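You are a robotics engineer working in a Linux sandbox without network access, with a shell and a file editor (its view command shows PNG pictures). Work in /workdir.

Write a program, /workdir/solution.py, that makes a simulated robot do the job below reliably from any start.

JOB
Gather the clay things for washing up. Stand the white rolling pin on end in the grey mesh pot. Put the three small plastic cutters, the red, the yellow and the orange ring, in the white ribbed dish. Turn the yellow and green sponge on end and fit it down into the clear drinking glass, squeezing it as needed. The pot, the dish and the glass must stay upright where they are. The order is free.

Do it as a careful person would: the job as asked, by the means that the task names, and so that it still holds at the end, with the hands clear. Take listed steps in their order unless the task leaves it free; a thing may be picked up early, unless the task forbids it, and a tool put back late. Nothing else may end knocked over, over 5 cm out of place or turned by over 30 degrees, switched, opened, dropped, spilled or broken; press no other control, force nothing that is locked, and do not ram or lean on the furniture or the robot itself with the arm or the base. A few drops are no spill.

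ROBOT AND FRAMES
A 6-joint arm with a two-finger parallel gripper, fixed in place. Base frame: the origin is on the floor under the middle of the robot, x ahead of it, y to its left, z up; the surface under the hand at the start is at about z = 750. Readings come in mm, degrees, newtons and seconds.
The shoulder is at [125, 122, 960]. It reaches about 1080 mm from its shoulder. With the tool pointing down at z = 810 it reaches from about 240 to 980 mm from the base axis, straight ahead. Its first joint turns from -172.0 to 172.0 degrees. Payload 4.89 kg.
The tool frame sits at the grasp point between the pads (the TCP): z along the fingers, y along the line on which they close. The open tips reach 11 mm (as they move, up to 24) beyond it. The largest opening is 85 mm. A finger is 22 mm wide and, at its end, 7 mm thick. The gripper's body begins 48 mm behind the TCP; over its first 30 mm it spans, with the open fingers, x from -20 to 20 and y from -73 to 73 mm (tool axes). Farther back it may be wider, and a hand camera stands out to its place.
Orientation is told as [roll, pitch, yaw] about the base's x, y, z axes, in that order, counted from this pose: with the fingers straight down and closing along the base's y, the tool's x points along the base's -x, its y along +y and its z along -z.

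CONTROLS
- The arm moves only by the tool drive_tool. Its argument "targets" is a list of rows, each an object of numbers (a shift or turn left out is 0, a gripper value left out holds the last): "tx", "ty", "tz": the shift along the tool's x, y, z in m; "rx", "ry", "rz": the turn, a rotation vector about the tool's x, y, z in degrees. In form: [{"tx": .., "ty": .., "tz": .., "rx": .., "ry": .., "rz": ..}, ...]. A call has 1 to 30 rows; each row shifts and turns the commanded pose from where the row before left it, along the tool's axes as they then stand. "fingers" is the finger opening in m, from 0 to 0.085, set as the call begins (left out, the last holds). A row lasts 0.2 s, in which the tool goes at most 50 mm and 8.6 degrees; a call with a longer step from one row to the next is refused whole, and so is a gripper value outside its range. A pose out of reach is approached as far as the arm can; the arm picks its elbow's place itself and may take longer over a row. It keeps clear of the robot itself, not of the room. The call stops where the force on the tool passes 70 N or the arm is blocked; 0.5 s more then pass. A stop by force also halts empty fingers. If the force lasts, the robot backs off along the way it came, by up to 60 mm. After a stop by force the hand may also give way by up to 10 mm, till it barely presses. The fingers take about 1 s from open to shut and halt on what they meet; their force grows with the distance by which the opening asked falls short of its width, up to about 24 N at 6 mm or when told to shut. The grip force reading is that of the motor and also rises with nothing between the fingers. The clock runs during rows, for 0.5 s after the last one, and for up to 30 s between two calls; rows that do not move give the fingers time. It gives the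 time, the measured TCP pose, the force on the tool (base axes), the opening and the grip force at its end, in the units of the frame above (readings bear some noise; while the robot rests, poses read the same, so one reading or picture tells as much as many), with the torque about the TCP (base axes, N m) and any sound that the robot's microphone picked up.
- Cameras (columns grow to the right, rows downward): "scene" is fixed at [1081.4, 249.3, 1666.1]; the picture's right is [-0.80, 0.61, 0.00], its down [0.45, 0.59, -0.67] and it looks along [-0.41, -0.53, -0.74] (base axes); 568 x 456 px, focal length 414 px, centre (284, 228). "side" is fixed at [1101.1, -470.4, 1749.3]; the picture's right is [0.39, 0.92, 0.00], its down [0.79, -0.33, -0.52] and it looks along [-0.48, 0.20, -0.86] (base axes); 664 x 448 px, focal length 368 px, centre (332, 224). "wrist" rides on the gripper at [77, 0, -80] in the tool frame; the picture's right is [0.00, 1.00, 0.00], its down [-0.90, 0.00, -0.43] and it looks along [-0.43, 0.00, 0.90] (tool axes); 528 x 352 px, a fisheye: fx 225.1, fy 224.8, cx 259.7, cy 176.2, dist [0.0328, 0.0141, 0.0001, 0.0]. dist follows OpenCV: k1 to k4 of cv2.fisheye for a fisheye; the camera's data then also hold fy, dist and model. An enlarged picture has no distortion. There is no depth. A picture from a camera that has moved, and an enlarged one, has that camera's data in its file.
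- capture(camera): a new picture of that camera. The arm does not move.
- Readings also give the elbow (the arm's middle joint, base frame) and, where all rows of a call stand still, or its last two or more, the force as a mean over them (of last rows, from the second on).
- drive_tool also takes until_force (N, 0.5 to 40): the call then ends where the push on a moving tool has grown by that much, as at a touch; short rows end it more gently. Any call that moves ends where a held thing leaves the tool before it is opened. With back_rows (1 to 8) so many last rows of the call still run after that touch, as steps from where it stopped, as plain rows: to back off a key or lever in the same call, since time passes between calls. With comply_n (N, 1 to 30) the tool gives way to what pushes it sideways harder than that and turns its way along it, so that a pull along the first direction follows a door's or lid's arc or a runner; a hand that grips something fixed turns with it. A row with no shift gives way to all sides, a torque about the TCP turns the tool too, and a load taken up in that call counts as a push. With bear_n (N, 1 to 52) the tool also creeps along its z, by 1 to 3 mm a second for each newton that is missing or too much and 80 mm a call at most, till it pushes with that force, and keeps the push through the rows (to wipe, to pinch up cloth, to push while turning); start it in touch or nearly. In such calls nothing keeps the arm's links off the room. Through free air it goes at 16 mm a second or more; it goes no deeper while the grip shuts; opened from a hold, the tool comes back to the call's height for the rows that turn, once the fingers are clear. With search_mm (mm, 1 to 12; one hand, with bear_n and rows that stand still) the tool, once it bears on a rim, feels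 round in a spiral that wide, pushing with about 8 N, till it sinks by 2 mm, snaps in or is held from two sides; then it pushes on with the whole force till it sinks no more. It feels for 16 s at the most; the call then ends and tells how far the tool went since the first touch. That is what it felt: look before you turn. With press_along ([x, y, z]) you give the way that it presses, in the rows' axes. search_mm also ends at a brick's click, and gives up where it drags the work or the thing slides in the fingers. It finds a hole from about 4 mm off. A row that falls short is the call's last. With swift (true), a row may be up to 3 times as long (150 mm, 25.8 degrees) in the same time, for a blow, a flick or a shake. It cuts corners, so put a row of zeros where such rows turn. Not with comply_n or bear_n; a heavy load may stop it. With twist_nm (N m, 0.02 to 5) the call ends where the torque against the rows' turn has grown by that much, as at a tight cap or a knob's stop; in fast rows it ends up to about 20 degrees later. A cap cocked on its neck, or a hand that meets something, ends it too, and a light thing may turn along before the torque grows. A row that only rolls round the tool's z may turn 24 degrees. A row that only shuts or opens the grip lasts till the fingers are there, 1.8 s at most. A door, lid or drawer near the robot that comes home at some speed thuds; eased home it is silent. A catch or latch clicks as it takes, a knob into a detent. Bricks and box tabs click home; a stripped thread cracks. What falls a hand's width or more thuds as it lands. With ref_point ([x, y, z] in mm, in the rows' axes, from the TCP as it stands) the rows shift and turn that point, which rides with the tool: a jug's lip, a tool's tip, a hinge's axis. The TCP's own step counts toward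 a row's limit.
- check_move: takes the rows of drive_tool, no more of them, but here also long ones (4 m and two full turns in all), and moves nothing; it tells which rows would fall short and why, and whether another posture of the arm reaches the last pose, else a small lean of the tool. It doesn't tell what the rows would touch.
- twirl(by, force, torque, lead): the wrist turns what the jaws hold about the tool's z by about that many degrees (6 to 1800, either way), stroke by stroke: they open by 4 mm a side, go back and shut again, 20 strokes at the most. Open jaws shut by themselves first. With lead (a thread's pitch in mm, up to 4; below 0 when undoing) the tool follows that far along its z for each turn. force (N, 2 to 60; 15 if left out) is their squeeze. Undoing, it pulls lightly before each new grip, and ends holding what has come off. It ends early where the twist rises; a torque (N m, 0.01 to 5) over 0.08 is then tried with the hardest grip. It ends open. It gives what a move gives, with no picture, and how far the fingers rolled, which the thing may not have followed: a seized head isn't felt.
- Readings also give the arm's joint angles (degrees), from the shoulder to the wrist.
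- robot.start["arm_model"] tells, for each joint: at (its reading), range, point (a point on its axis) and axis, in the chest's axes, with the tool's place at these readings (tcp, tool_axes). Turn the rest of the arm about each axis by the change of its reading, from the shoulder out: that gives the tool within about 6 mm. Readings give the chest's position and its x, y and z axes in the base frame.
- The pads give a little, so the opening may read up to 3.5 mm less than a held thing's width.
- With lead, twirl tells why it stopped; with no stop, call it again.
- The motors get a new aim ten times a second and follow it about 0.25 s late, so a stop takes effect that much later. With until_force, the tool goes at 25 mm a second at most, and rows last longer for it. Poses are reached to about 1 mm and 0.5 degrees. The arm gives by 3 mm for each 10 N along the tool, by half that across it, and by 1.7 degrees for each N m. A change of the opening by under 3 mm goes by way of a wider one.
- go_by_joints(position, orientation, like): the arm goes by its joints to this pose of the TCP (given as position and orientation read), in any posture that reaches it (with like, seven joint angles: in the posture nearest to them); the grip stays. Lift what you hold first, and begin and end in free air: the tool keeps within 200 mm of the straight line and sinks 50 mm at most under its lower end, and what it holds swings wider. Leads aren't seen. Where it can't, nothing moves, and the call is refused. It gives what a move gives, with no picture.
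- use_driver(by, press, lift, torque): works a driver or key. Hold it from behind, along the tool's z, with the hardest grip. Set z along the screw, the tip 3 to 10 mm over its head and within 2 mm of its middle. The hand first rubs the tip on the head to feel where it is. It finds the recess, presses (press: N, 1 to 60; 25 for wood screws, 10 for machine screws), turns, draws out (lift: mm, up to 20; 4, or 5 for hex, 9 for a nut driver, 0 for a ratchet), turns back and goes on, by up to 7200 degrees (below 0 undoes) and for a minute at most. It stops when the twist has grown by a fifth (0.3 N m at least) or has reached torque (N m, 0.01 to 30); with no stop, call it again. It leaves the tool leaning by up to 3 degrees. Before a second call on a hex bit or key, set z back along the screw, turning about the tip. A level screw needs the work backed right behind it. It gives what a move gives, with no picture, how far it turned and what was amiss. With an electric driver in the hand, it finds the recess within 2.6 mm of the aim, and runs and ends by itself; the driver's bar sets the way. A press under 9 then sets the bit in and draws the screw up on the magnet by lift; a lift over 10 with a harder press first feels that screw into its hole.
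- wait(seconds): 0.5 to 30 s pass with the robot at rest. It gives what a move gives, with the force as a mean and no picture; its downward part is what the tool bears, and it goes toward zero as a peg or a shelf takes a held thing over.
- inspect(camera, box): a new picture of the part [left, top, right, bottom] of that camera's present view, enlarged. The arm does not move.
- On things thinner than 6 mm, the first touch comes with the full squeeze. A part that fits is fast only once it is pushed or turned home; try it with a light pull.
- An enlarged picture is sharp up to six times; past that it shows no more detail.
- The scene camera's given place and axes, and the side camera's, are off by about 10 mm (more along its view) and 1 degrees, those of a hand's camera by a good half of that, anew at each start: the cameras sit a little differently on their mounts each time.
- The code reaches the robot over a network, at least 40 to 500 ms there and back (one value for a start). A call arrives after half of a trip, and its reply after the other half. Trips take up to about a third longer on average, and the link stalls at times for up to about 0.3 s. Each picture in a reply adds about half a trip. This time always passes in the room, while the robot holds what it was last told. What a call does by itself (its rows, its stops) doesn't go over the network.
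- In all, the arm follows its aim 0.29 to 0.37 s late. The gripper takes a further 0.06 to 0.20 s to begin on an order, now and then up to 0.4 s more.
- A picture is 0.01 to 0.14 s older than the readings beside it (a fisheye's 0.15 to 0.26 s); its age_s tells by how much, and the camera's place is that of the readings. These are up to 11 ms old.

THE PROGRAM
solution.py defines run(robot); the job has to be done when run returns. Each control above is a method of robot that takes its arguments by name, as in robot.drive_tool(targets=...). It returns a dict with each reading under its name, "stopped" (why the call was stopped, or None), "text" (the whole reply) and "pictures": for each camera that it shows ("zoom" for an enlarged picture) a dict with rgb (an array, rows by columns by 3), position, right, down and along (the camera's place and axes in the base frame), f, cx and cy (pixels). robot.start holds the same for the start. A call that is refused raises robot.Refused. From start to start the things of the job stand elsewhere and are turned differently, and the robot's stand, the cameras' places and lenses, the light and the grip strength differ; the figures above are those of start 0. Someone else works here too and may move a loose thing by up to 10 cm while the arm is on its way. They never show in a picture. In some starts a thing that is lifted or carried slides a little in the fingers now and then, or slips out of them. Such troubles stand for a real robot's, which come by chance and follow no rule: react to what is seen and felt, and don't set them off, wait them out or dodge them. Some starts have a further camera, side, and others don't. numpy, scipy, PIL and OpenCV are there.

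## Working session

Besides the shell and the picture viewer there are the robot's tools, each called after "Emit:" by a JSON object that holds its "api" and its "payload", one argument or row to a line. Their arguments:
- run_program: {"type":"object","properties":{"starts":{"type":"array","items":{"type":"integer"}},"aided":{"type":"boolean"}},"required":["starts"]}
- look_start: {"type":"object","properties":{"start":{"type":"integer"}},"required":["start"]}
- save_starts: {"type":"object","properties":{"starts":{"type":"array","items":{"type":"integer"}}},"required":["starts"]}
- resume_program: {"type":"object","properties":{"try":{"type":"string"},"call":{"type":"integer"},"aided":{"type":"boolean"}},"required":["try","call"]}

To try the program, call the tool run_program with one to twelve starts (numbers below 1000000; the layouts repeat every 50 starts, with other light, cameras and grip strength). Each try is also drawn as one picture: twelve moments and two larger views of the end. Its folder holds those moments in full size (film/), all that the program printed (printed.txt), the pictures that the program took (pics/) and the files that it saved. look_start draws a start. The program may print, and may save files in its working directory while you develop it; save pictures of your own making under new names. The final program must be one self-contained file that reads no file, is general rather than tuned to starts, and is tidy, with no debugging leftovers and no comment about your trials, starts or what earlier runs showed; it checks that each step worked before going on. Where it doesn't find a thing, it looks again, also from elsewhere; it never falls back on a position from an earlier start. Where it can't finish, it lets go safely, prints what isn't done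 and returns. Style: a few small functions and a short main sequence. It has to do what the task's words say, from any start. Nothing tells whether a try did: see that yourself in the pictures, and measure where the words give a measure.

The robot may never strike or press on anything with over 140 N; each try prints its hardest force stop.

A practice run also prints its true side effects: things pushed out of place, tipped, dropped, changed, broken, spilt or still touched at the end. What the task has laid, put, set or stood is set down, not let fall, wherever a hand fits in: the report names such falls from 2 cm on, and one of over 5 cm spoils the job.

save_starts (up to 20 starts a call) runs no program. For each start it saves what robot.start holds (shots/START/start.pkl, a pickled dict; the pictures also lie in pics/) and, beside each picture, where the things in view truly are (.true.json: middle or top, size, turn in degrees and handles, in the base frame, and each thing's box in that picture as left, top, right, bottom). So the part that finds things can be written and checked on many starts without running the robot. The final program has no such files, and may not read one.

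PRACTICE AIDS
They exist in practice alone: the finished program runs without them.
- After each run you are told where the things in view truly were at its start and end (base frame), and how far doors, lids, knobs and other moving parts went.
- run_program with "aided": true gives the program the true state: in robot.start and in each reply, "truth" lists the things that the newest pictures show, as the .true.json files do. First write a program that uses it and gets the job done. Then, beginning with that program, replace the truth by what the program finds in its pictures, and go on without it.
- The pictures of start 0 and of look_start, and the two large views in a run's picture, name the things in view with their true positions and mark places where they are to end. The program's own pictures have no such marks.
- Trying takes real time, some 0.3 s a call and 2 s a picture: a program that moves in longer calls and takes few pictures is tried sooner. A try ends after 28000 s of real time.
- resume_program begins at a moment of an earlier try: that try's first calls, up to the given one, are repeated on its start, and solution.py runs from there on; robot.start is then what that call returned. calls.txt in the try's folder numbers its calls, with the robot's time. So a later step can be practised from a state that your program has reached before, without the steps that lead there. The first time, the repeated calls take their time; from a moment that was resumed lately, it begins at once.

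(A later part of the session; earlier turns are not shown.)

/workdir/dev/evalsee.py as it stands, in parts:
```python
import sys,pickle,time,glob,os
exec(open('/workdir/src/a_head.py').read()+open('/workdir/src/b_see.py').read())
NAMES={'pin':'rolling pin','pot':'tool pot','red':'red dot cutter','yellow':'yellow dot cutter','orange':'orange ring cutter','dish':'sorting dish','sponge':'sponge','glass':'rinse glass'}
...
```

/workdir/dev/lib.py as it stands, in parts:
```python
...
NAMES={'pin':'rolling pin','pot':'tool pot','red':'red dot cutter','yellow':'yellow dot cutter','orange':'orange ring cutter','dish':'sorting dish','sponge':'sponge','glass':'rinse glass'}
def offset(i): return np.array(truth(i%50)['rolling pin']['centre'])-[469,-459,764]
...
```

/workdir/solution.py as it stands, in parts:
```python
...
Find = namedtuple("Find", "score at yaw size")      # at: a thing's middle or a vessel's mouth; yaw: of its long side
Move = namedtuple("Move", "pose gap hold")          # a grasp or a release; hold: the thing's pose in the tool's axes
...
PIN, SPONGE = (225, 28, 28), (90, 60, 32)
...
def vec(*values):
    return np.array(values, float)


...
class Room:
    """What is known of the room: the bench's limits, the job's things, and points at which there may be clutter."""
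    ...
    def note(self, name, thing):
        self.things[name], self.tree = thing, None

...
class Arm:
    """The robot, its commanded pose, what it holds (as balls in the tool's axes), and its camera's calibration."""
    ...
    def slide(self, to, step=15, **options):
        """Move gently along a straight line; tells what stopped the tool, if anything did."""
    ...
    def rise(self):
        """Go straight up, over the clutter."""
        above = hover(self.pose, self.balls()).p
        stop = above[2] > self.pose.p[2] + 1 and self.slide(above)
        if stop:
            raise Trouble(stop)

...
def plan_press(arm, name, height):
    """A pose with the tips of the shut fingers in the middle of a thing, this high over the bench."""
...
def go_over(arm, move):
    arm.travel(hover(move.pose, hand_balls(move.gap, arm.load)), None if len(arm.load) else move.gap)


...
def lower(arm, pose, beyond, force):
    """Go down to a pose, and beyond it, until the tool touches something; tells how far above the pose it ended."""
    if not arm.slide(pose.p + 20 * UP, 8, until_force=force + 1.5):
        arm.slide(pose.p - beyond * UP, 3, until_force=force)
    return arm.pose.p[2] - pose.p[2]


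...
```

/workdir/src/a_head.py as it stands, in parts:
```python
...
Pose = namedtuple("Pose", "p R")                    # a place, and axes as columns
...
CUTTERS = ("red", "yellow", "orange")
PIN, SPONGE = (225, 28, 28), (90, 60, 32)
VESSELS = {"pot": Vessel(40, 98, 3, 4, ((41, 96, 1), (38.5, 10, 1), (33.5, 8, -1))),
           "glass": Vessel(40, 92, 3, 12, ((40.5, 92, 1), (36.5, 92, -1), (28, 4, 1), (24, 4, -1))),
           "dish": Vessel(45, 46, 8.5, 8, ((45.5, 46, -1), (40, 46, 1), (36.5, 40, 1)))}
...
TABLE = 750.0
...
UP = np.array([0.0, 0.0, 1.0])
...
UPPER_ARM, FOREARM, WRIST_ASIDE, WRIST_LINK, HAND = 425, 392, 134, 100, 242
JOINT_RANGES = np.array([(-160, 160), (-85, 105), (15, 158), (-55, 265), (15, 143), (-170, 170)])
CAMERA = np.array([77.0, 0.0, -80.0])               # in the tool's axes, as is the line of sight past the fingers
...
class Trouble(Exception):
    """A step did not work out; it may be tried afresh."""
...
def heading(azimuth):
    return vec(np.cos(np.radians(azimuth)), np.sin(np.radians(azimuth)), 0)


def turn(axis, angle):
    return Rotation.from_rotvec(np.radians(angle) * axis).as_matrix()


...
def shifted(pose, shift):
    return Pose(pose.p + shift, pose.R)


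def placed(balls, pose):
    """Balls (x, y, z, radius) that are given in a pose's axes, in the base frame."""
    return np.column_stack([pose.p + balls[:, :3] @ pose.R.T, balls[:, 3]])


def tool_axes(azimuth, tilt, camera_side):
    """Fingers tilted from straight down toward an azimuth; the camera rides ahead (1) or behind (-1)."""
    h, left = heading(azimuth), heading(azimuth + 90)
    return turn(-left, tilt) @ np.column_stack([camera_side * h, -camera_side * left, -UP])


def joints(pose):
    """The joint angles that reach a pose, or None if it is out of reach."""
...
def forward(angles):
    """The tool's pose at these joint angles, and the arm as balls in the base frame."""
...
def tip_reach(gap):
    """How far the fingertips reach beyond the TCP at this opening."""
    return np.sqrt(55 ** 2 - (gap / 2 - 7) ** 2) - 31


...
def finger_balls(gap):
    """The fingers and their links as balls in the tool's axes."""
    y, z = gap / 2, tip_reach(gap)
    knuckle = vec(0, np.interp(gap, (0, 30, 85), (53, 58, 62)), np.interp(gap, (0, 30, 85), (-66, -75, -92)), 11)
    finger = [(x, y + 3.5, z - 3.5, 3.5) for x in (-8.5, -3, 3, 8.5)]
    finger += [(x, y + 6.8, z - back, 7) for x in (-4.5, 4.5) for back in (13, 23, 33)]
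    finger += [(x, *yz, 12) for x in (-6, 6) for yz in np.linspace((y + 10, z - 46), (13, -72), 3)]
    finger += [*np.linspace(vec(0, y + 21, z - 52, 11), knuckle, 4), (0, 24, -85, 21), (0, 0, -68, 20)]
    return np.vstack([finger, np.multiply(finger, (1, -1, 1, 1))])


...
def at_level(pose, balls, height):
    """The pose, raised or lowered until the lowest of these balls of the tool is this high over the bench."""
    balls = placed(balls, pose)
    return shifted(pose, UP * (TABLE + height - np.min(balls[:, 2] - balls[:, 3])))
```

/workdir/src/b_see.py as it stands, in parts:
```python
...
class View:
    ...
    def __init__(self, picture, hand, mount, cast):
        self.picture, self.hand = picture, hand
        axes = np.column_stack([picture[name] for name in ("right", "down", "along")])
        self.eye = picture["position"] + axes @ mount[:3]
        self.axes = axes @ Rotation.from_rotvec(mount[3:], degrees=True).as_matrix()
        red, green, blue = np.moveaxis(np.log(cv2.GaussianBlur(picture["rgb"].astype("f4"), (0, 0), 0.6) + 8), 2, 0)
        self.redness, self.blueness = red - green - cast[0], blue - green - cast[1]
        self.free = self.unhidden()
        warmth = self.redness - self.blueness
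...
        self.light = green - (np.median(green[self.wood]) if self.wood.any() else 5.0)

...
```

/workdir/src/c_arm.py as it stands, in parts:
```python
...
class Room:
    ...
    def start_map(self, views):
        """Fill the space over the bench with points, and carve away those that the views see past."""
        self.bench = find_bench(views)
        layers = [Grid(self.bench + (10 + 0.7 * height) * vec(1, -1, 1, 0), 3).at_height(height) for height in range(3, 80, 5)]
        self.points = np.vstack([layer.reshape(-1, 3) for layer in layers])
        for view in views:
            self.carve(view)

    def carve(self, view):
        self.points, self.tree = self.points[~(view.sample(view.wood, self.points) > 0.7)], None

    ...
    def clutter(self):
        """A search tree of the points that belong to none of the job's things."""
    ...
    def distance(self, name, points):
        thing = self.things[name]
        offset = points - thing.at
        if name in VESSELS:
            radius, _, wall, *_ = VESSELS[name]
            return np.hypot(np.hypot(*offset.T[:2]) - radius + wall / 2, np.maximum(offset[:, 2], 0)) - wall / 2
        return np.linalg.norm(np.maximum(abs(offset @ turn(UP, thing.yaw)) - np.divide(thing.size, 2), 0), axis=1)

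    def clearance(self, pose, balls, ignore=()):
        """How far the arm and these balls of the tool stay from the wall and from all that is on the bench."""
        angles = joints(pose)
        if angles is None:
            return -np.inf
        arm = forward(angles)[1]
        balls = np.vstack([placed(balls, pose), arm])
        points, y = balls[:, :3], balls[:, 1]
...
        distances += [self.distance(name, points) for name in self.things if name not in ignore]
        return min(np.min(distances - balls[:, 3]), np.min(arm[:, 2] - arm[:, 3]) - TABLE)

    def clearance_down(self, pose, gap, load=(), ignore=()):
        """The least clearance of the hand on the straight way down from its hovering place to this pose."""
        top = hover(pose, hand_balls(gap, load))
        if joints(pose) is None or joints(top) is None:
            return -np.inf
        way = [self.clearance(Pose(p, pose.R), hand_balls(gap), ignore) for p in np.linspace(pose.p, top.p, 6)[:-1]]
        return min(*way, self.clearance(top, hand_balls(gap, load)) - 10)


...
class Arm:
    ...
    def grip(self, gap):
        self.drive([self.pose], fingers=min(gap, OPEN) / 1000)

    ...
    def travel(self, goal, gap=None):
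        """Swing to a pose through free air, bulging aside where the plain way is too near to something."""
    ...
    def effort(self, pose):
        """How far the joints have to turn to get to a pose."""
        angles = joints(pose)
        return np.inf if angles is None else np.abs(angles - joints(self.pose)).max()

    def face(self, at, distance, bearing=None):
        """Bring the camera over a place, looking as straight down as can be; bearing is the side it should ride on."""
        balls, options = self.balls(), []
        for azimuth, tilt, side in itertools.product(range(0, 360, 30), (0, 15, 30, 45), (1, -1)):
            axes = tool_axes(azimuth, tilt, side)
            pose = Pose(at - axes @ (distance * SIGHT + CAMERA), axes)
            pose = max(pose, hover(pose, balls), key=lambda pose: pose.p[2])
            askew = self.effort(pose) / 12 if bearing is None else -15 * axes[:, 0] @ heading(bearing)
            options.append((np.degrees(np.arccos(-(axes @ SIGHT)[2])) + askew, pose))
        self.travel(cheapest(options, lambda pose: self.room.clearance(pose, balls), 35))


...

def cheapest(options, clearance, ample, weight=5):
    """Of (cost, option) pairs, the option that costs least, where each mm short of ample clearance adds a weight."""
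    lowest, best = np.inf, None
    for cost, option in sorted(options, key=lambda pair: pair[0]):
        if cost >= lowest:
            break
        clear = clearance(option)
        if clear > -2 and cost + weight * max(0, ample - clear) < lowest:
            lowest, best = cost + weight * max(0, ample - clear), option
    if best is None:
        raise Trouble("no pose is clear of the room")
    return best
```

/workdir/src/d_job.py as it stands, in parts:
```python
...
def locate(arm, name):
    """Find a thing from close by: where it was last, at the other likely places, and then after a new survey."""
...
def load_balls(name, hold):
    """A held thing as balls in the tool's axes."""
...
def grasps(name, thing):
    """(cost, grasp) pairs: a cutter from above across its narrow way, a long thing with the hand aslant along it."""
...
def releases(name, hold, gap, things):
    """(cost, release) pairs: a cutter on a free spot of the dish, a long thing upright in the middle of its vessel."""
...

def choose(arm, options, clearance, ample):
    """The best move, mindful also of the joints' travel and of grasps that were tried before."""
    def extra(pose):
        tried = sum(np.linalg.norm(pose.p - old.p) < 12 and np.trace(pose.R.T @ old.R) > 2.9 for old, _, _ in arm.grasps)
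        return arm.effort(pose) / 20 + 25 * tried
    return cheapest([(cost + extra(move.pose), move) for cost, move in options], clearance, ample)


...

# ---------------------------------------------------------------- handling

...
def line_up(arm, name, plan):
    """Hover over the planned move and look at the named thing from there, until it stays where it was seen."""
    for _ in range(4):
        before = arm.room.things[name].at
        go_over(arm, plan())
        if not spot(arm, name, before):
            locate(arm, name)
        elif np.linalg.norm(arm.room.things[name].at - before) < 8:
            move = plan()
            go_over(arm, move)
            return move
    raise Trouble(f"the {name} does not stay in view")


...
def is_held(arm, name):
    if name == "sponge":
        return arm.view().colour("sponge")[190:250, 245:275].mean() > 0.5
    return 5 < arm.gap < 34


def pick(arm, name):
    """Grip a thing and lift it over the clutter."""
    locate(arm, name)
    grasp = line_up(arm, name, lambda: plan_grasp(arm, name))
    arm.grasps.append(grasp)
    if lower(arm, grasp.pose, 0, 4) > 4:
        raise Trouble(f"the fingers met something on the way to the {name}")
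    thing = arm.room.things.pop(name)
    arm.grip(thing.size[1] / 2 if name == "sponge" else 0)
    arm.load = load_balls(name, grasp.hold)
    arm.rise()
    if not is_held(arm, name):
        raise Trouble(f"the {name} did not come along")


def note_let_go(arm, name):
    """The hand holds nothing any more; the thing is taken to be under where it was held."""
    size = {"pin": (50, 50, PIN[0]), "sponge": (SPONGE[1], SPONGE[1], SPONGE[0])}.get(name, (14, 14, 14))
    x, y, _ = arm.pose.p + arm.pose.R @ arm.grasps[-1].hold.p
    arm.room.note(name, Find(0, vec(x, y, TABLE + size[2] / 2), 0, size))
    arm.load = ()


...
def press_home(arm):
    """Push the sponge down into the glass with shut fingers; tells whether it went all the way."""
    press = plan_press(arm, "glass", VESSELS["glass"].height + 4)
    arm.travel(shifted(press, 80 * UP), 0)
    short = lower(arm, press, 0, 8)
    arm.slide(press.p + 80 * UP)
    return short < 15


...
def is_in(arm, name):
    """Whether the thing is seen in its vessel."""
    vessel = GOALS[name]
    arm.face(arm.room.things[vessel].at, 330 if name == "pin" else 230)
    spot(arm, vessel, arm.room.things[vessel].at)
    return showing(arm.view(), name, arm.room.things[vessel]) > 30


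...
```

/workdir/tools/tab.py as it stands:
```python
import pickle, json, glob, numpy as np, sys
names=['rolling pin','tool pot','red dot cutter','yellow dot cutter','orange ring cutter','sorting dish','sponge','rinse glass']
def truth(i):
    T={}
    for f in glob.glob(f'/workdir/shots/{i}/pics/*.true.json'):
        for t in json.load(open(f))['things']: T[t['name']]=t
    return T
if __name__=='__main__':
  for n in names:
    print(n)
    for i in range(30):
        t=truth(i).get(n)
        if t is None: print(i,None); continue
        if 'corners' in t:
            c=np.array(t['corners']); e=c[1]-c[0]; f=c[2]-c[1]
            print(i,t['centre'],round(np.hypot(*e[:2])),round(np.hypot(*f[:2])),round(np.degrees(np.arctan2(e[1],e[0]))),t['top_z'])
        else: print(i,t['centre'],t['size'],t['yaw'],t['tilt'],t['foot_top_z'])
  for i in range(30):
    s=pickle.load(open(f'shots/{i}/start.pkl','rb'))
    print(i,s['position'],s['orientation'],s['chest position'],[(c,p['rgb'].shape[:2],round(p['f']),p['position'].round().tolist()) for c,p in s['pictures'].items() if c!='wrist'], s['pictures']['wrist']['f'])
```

View /workdir/scratch/m.png

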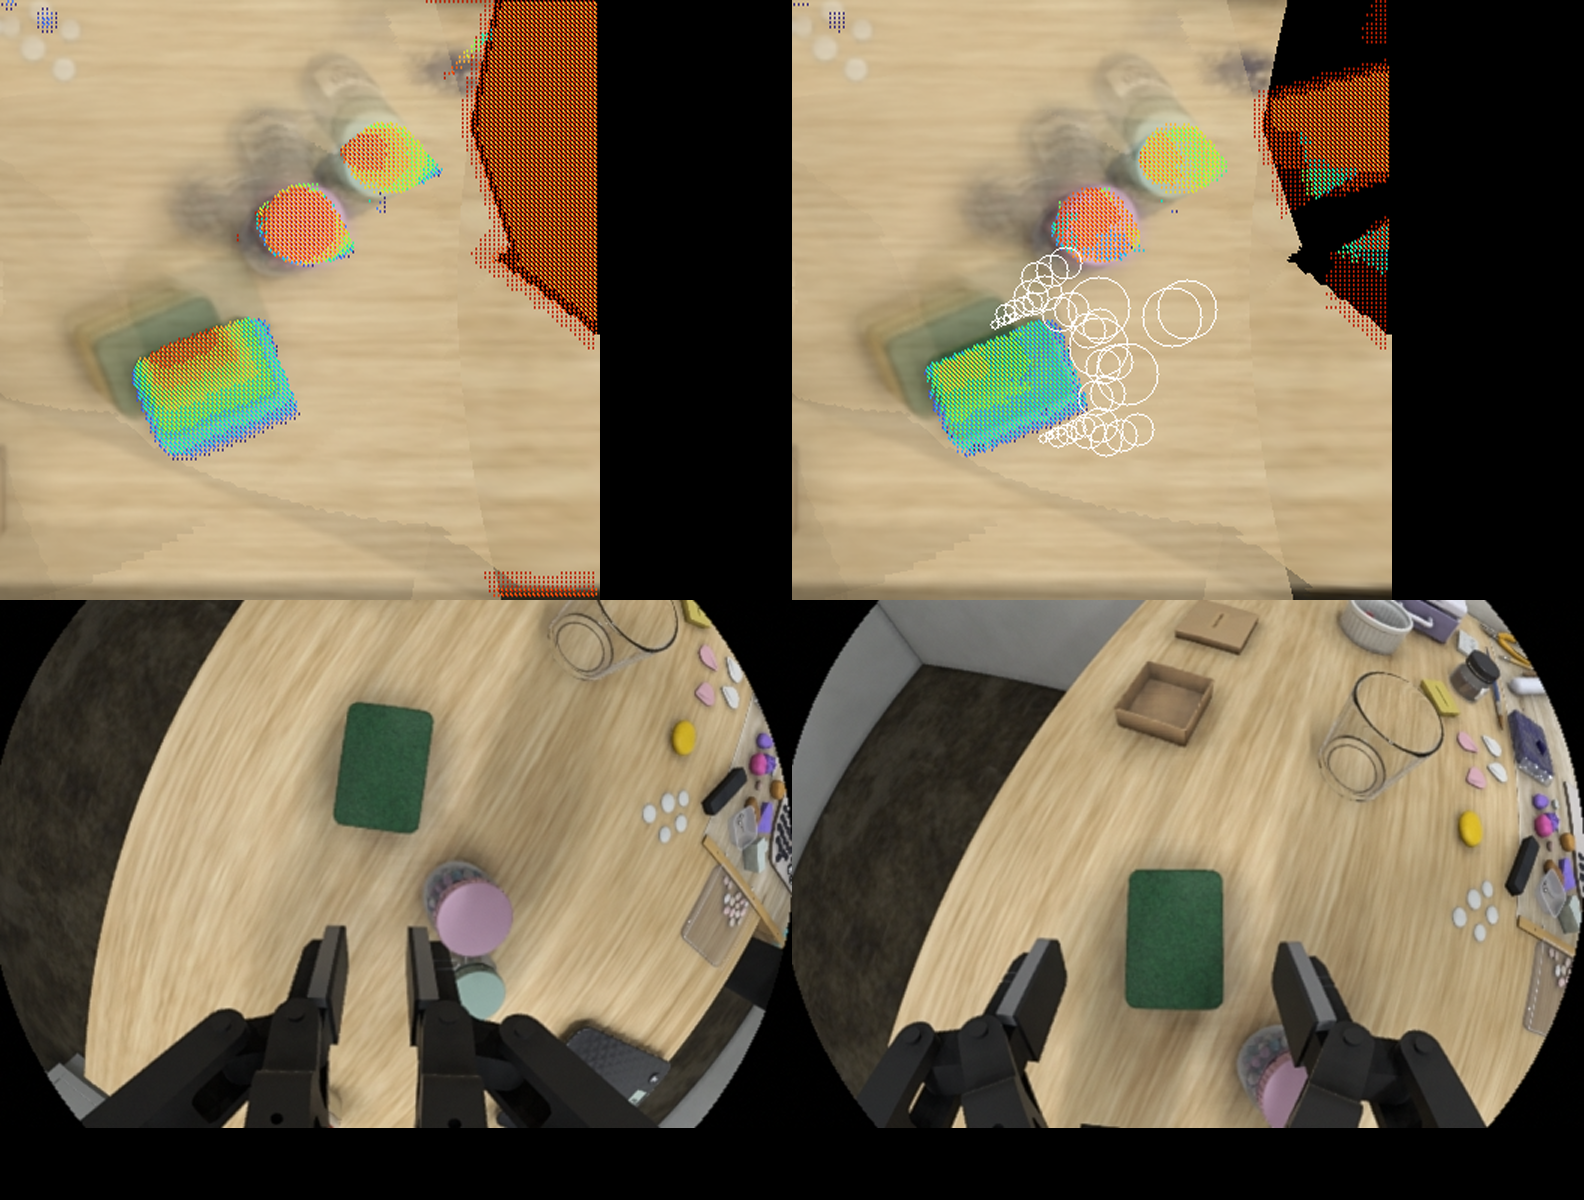

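```bash
cd /workdir && grep -n "is_in orange" -B6 runs/015_start2/log.txt | cut -c1-120 | head -8; cat > /tmp/t.py <<'E'
def run(robot):
    arm=Arm(robot,Room()); arm.room.bench=(0,0,-560,490)
    arm.room.note('sponge',Find(1,vec(1004,-37,766),86,SPONGE)); arm.room.note('glass',Find(1,vec(889,61,842),0,None))
    def T():
        r=robot.capture(camera='wrist'); print(arm.now['position'],arm.now['ft_force'],[(t['centre'],t['corners'][:2],t['top_z']) for t in r['truth'] if t['name']=='sponge'])
    p=plan_press(arm,'sponge',24); print(p.p,p.R[:,2])
    go_over(arm,Move(p,0,None))
    print(lower(arm,p,0,5)); T()
    for i in range(2):
        print(arm.slide(arm.pose.p+vec(-40,-20,0),6)); T()
    arm.rise(); T()
E
cat src/*.py /tmp/t.py > solution.py
```

```text
168-91 t180.0 cpu0.0 rows8  [935.5, -235.1, 907.7] [0, -15, 30] F [-1.3, 0.6, 0.5] gap 22.4 0.1   
169-92 t184.0 cpu0.3 rows15  [929.0, -158.6, 927.2] [0, 15, 90] F [-0.1, -0.2, 0.7] gap 22.4 0.0   
170-93 capture {'camera': 'wrist'} cpu0.0
171-  >> find dish = [Find(0.82 [ 929.5 -239.5  796. ] y0 None) Find(0.30 [ 772. -256.  796.] y0 None) Find(0.28 [ 869.5
172-94 capture {'camera': 'wrist'} cpu0.2
173-  >> showing orange = 125.80
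174:  >> is_in orange = True
```

Emit:
{"api": "resume_program", "payload": {
  "try": "runs/015_start2",
  "call": 94,
  "aided": true
}}

```text
start 2: the program ran to its end; ended at 201 s after 10 calls; force stops 0; side effects: none; picture: runs/016_start2/film.png
truly, at the start (base frame, mm): rolling pin middle [569.0, -409.0, 764.0], turned 41.0 degrees; tool pot middle [430.0, -410.0, 799.0], turned -90.0 degrees; red dot cutter middle [574.0, -243.0, 756.0], turned -90.0 degrees; sorting dish middle [930.0, -240.0, 773.0], turned 40.0 degrees; yellow dot cutter middle [581.0, -266.0, 756.0], turned -105.0 degrees; orange ring cutter middle [447.0, -476.0, 755.0], turned -122.0 degrees; sponge middle [1004.0, -37.0, 766.0]; rinse glass middle [889.0, 61.0, 796.0], turned 110.0 degrees; daisy charm middle [421.0, -129.0, 758.0], turned -90.0 degrees; two-flower charm middle [432.0, -114.0, 758.0], turned -150.0 degrees; two-flower charm middle [440.0, -98.0, 758.0], turned -60.0 degrees; daisy charm middle [414.0, -112.0, 758.0], turned -90.0 degrees; daisy charm middle [422.0, -95.0, 758.0], turned -90.0 degrees; baking tile middle [464.0, -111.0, 753.0], turned -90.0 degrees; two-flower charm middle [451.0, -81.0, 758.0], turned -100.0 degrees; daisy charm middle [434.0, -80.0, 758.0], turned -90.0 degrees
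truly, at the end (base frame, mm): rolling pin middle [569.0, -409.0, 764.0], turned 41.0 degrees; tool pot middle [430.0, -410.0, 799.0], turned -90.0 degrees; red dot cutter middle [938.0, -256.0, 764.0], turned -60.0 degrees; sorting dish middle [930.0, -240.0, 773.0], turned 40.0 degrees; yellow dot cutter middle [924.0, -232.0, 764.0], turned -56.0 degrees; orange ring cutter middle [943.0, -232.0, 763.0], turned -44.0 degrees; sponge middle [926.0, -77.0, 766.0]; rinse glass middle [889.0, 61.0, 796.0], turned 110.0 degrees; lid of the box for ear hooks middle [812.0, -188.0, 759.0], turned -58.0 degrees; yellow clay lump middle [766.0, -15.0, 757.0]; pink baked pendant middle [763.0, -140.0, 752.0], turned 80.0 degrees; pink baked pendant middle [757.0, -89.0, 752.0], turned -50.0 degrees; gift box lid middle [1100.0, -150.0, 756.0], turned -90.0 degrees; gift box middle [1100.0, 0.0, 763.0], turned -90.0 degrees; resin jar lid middle [765.0, -250.0, 801.0], turned -98.0 degrees; white baked pendant middle [717.0, -125.0, 752.0], turned -80.0 degrees
truly, parts that move: UV lamp start key slides from 0 (shut) to 2 (open) mm: -0 at the start, -0 to -0 on the way, -0 at the end; UV lamp drawer slides from 0 (shut) to 85 (open) mm: 0 at the start, 0 to 0 on the way, 0 at the end; pliers handle turns from 0 (shut) to 14 (open) degrees: -0 at the start, -0 to -0 on the way, -0 at the end
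[1001.57677858  -37.          798.72409032] [ 1.73648178e-01 -1.06328842e-17 -9.84807753e-01]
0.4351819360057334
[1000.5, -37.0, 800.9] [0.1, 0.7, 3.4] [([1004.0, -37.0, 766.0], [[1037.0, 6.0, 753.0], [977.0, 10.0, 753.0]], 782.0)]
None
[961.5, -55.9, 800.6] [2.0, 1.7, 3.9] [([968.0, -55.0, 767.0], [[1002.0, -12.0, 758.0], [943.0, -7.0, 754.0]], 786.0)]
None
[922.2, -76.5, 801.1] [1.1, 1.7, 4.0] [([929.0, -76.0, 767.0], [[963.0, -33.0, 758.0], [903.0, -28.0, 754.0]], 786.0)]
[920.7, -76.8, 905.3] [0.3, 0.5, 0.0] [([926.0, -77.0, 766.0], [[959.0, -34.0, 753.0], [899.0, -30.0, 753.0]], 782.0)]
```

```bash
cd /workdir && cat > dev/ed.py <<'E'
class F:
    def __init__(s,p): s.p='/workdir/'+p; s.s=open(s.p).read()
    def rep(s,a,b):
        assert s.s.count(a)==1,(s.s.count(a),a); s.s=s.s.replace(a,b); s.save(); return s
    def cut(s,a,b,new):
        i=s.s.index(a); j=s.s.index(b,i+1) if b else len(s.s); s.s=s.s[:i]+new+s.s[j:]; s.save(); return s
    def save(s): open(s.p,'w').write(s.s)
E
python3 - <<'E'
import sys; sys.path.insert(0,'dev'); from ed import F
f=F('src/a_head.py')
f.rep('''    finger += [*np.linspace(vec(0, y + 21, z - 52, 11), knuckle, 4), (0, 24, -85, 21), (0, 0, -68, 20)]
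''','''    finger += [ball + (x, 0, 0, 0) for x in (-5, 5) for ball in np.linspace((0, y + 21, z - 52, 11), knuckle, 4)]
    finger += [(0, 24, -85, 21), (0, 0, -68, 20)]
''').rep('(15, 158)','(12, 158)')
f=F('src/b_see.py')
f.rep('''        warmth = self.redness - self.blueness
        self.wood = self.free & (abs(self.redness - 0.1) < 0.11) & (abs(warmth - 0.33) < 0.19) & (green > 4.3)
''','''        warm = (abs(self.redness - self.blueness - 0.33) < 0.19) & (self.blueness < -0.08)
        self.wood = self.free & warm & (abs(self.redness - 0.1) < 0.11) & (green > 4.3)
''')
f=F('src/c_arm.py')
f.rep('self.points) > 0.7)]','self.points) > 0.95)]')
f.cut('def cheapest',None,'''def cheapest(options, clearance, least, ample):
    """Of (cost, option) pairs the cheapest, or None; each mm short of ample clearance adds to the cost."""
    lowest, best = np.inf, None
    for cost, option in sorted(options, key=lambda pair: pair[0]):
        if cost >= lowest:
            break
        clear = clearance(option)
        if clear > least and cost + 5 * max(0, ample - clear) < lowest:
            lowest, best = cost + 5 * max(0, ample - clear), option
    return best


def needed(plan, purpose):
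    if plan is None:
        raise Trouble(f"there is no room to {purpose}")
    return plan


''')
f.rep('''        self.travel(cheapest(options, lambda pose: self.room.clearance(pose, balls), 35))''','''        self.travel(needed(cheapest(options, lambda pose: self.room.clearance(pose, balls), 15, 35), "look"))''')
f=F('src/d_job.py')
f.cut('def choose','# ---------------------------------------------------------------- handling','''def choose(arm, options, clearance, least, ample):
    """The best of these (cost, move) pairs, mindful also of how far the joints have to turn."""
    return cheapest([(cost + arm.effort(move.pose) / 20, move) for cost, move in options], clearance, least, ample)


def plan_release(arm, name, hold, gap, ample=3):
    room, load = arm.room, load_balls(name, hold)
    return choose(arm, releases(name, hold, gap, room.things),
                  lambda move: room.clearance_down(move.pose, move.gap, load, [name, *CUTTERS]), -2, ample)


def plan_grasp(arm, name, thing):
    """A clear grasp from which the thing can also be put where it belongs; grasps tried before count as less clear."""
    least, ample = (3, 12) if name == "sponge" else (-2, 6)

    def clearance(move):
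        tried = sum(np.linalg.norm(move.pose.p - p) < 8 and np.trace(move.pose.R.T @ axes) > 2.98 for (p, axes), _, _ in arm.grasps)
        clear = min(ample, arm.room.clearance_down(move.pose, move.gap, ignore=[name])) - 4 * tried
        fits = clear > least and (name in CUTTERS or plan_release(arm, name, move.hold, 30, ample=-2))
        return clear if fits else -np.inf
    return choose(arm, grasps(name, thing), clearance, least, ample)


def plan_press(arm, name, height, shift=np.zeros(3)):
    """Shut fingers with their tips in the middle of a thing, this high over the bench, and free to shift from there."""
    middle, options = arm.room.things[name].at, []
    for azimuth, tilt, side in itertools.product(range(0, 360, 20), (0, 10, 20, 30, 40), (1, -1)):
        axes = tool_axes(azimuth, tilt, side)
        pose = Pose(middle - tip_reach(0) * axes[:, 2] + tilt / 6 * heading(azimuth), axes)
        options.append((tilt, Move(at_level(pose, finger_balls(0), height), 0, None)))
    return choose(arm, options, lambda move: min(arm.room.clearance_down(shifted(move.pose, part), 0, ignore=["sponge", name])
                                                 for part in np.linspace(0, shift, 1 + 3 * shift.any())), 0, 12)


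def plan_drag(arm):
    """A shift of the sponge over free bench, to a place that has room to spare for gripping it."""
    room, sponge = arm.room, arm.room.things["sponge"]
    balls = np.array(load_balls("sponge", Pose(sponge.at, turn(UP, sponge.yaw))))

    def clearance(shift):
        clear = min(room.distance_to_all(balls + (*part, 0), ["sponge"]) for part in np.linspace(shift / 8, shift, 8))
        good = clear > 2 and all(plan_grasp(arm, "sponge", sponge._replace(at=sponge.at + share * shift)) for share in (0.85, 1))
        return clear if good and plan_press(arm, "sponge", sponge.size[2] - 8, shift) else -np.inf
    shifts = itertools.product((40, 70, 100, 140, 180, 230), range(0, 360, 15))
    return cheapest([(length / 2, length * heading(azimuth)) for length, azimuth in shifts], clearance, 2, 12)


''')
f.rep('''        go_over(arm, plan())
''','''        go_over(arm, needed(plan(), f"get at the {name}"))
''').rep('''            move = plan()
''','''            move = needed(plan(), f"get at the {name}")
''')
f.cut('def pick','def note_let_go','''def draw_nearer(arm):
    """Drag the sponge with the fingertips to where it can be gripped."""
    shift, sponge = needed(plan_drag(arm), "shift the sponge"), arm.room.things["sponge"]
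    press = needed(plan_press(arm, "sponge", sponge.size[2] - 8, shift), "shift the sponge")
    go_over(arm, press)
    if lower(arm, press.pose, 0, 6) < 8:
        arm.slide(arm.pose.p + shift, 5, until_force=9)
        arm.room.note("sponge", sponge._replace(at=sponge.at + shift))
    arm.rise()
    locate(arm, "sponge")


def pick(arm, name):
    """Grip a thing and lift it over the clutter."""
    things = arm.room.things
    locate(arm, name)
    if name == "sponge" and not plan_grasp(arm, name, things[name]):
        draw_nearer(arm)
    grasp = line_up(arm, name, lambda: plan_grasp(arm, name, things[name]))
    arm.grasps.append(grasp)
    if lower(arm, grasp.pose, 0, 4) > 4:
        raise Trouble(f"the fingers met something on the way to the {name}")
    thing = things.pop(name)
    arm.grip(thing.size[1] / 2 if name == "sponge" else 0)
    arm.load = load_balls(name, grasp.hold)
    arm.rise()
    if not is_held(arm, name):
        raise Trouble(f"the {name} did not come along")


''')
f.rep('''    press = plan_press(arm, "glass", VESSELS["glass"].height + 4)
''','''    press = needed(plan_press(arm, "glass", VESSELS["glass"].height + 4), "press the sponge").pose
''')
f.rep('''arm.room.things[vessel]) > 30''','''arm.room.things[vessel]) > (40 if name in CUTTERS else 1000)''')
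f=F('src/c_arm.py')
f.cut('    def clearance(','    def clearance_down','''    def distance_to_all(self, balls, ignore):
        """How far these balls stay from the wall, the strip's end and all that is on the bench."""
        points, y = balls[:, :3], balls[:, 1]
        distances = [self.clutter().query(points, distance_upper_bound=110)[0], y - self.bench[2], self.bench[3] - y]
        distances += [self.distance(name, points) for name in self.things if name not in ignore]
        return np.min(distances - balls[:, 3])

    def clearance(self, pose, balls, ignore=()):
        """How far the arm and these balls of the tool stay from everything, with the tool in this pose."""
        angles = joints(pose)
        if angles is None:
            return -np.inf
        arm = forward(angles)[1]
        return min(self.distance_to_all(np.vstack([placed(balls, pose), arm]), ignore), np.min(arm[:, 2] - arm[:, 3]) - TABLE)

''')
E
cat >> dev/lib.py <<'E'
class Fake:
    start={'position':[600,-200,1120],'orientation':[0,0,0],'finger_gap':20}
def static_points():
    c='/workdir/scratch/static.npy'
    if not os.path.exists(c):
        D=load('015_start5'); r=Room(); r.start_map(D['views'][1:9])
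        for v in D['views'][9:]: r.carve(v)
        for k,t in D['things'].items():
            if k in VESSELS: r.note(k,Find(*t))
        np.save(c,r.clutter().data-offset(5))
    return np.load(c)
def fake(i):
    T=truth(i); off=offset(i); r=Room(); r.points=static_points()+off; r.bench=(265+off[0],1115+off[0],-600+off[1],450+off[1])
    for n in VESSELS: r.note(n,Find(1,vec(*T[NAMES[n]]['centre'][:2],TABLE+VESSELS[n].height),0,None))
    sp=T['sponge']; c=np.array(sp['corners']); e=max((c[1]-c[0],c[2]-c[1]),key=np.linalg.norm)
    r.note('sponge',Find(1,vec(*sp['centre']),np.degrees(np.arctan2(e[1],e[0]))%180,SPONGE))
    r.note('pin',Find(1,vec(*T['rolling pin']['centre']),41,PIN))
    return Arm(Fake,r)
tilt_of=lambda m: None if m is None else round(np.degrees(np.arccos(-m.pose.R[2,2])))
E
cat > scratch/plan.py <<'E'
exec(open('/workdir/dev/lib.py').read())
for i in range(30):
    a=fake(i); r=a.room; t=time.time(); o=[i]
    for n in ('sponge','pin'):
        g=plan_grasp(a,n,r.things[n]); o+=[n,tilt_of(g)]
        if g:
            rel=plan_release(a,n,g.hold,30); o+=[round(r.clearance_down(g.pose,g.gap,ignore=[n])),round(r.clearance_down(rel.pose,rel.gap,load_balls(n,g.hold),[n]))]
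        elif n=='sponge': d=plan_drag(a); o+=['DRAG',None if d is None else d.round()]
    o+=['press',tilt_of(plan_press(a,'glass',96))]
    print(*o,f'{time.time()-t:.0f}s',flush=True)
E
timeout 560 python3 scratch/plan.py
```

```text
0 sponge 25 14 12 pin 40 28 14 press 0 0s
1 sponge 40 22 10 pin 40 28 14 press 20 0s
2 sponge None DRAG [-70.   0.   0.] pin 40 28 14 press 0 1s
3 sponge 40 8 10 pin 40 28 14 press 0 0s
4 sponge 40 35 10 pin 40 28 14 press 0 0s
5 sponge 40 31 10 pin 40 28 14 press 0 0s
6 sponge 40 55 10 pin 40 28 14 press 0 0s
7 sponge 30 12 11 pin 40 28 11 press 0 0s
8 sponge 30 15 11 pin 40 28 14 press 0 0s
9 sponge 40 11 10 pin 40 28 14 press 0 0s
10 sponge 40 41 10 pin 40 28 9 press 20 0s
11 sponge None DRAG [ 0. 40.  0.] pin 40 28 14 press 0 1s
12 sponge None DRAG [-35. -20.   0.] pin 40 28 14 press 0 2s
13 sponge 40 44 10 pin 40 28 14 press 0 0s
14 sponge 25 12 12 pin 40 28 14 press 0 0s
15 sponge None DRAG [-71.  71.   0.] pin 40 28 14 press 20 1s
16 sponge 40 20 10 pin 40 28 14 press 10 0s
17 sponge None DRAG [40.  0.  0.] pin 40 28 14 press 0 0s
18 sponge 40 44 10 pin 40 28 14 press 10 0s
19 sponge 40 28 10 pin 40 28 14 press 0 0s
20 sponge 40 46 10 pin 40 28 14 press 0 0s
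21 sponge 35 18 11 pin 40 28 14 press 10 0s
22 sponge 25 16 12 pin 40 28 14 press 0 0s
23 sponge None DRAG [10. 39.  0.] pin 40 28 14 press 0 3s
24 sponge 35 16 11 pin 40 28 14 press 30 0s
25 sponge 25 6 12 pin 40 28 14 press 10 0s
26 sponge None DRAG [-39. -10.   0.] pin 40 28 14 press 0 12s
27 sponge None DRAG [-39.  10.   0.] pin 40 28 14 press 0 1s
28 sponge None DRAG [ -47. -174.    0.] pin 40 28 14 press 0 1s
29 sponge 40 31 10 pin 40 28 14 press 0 0s
```

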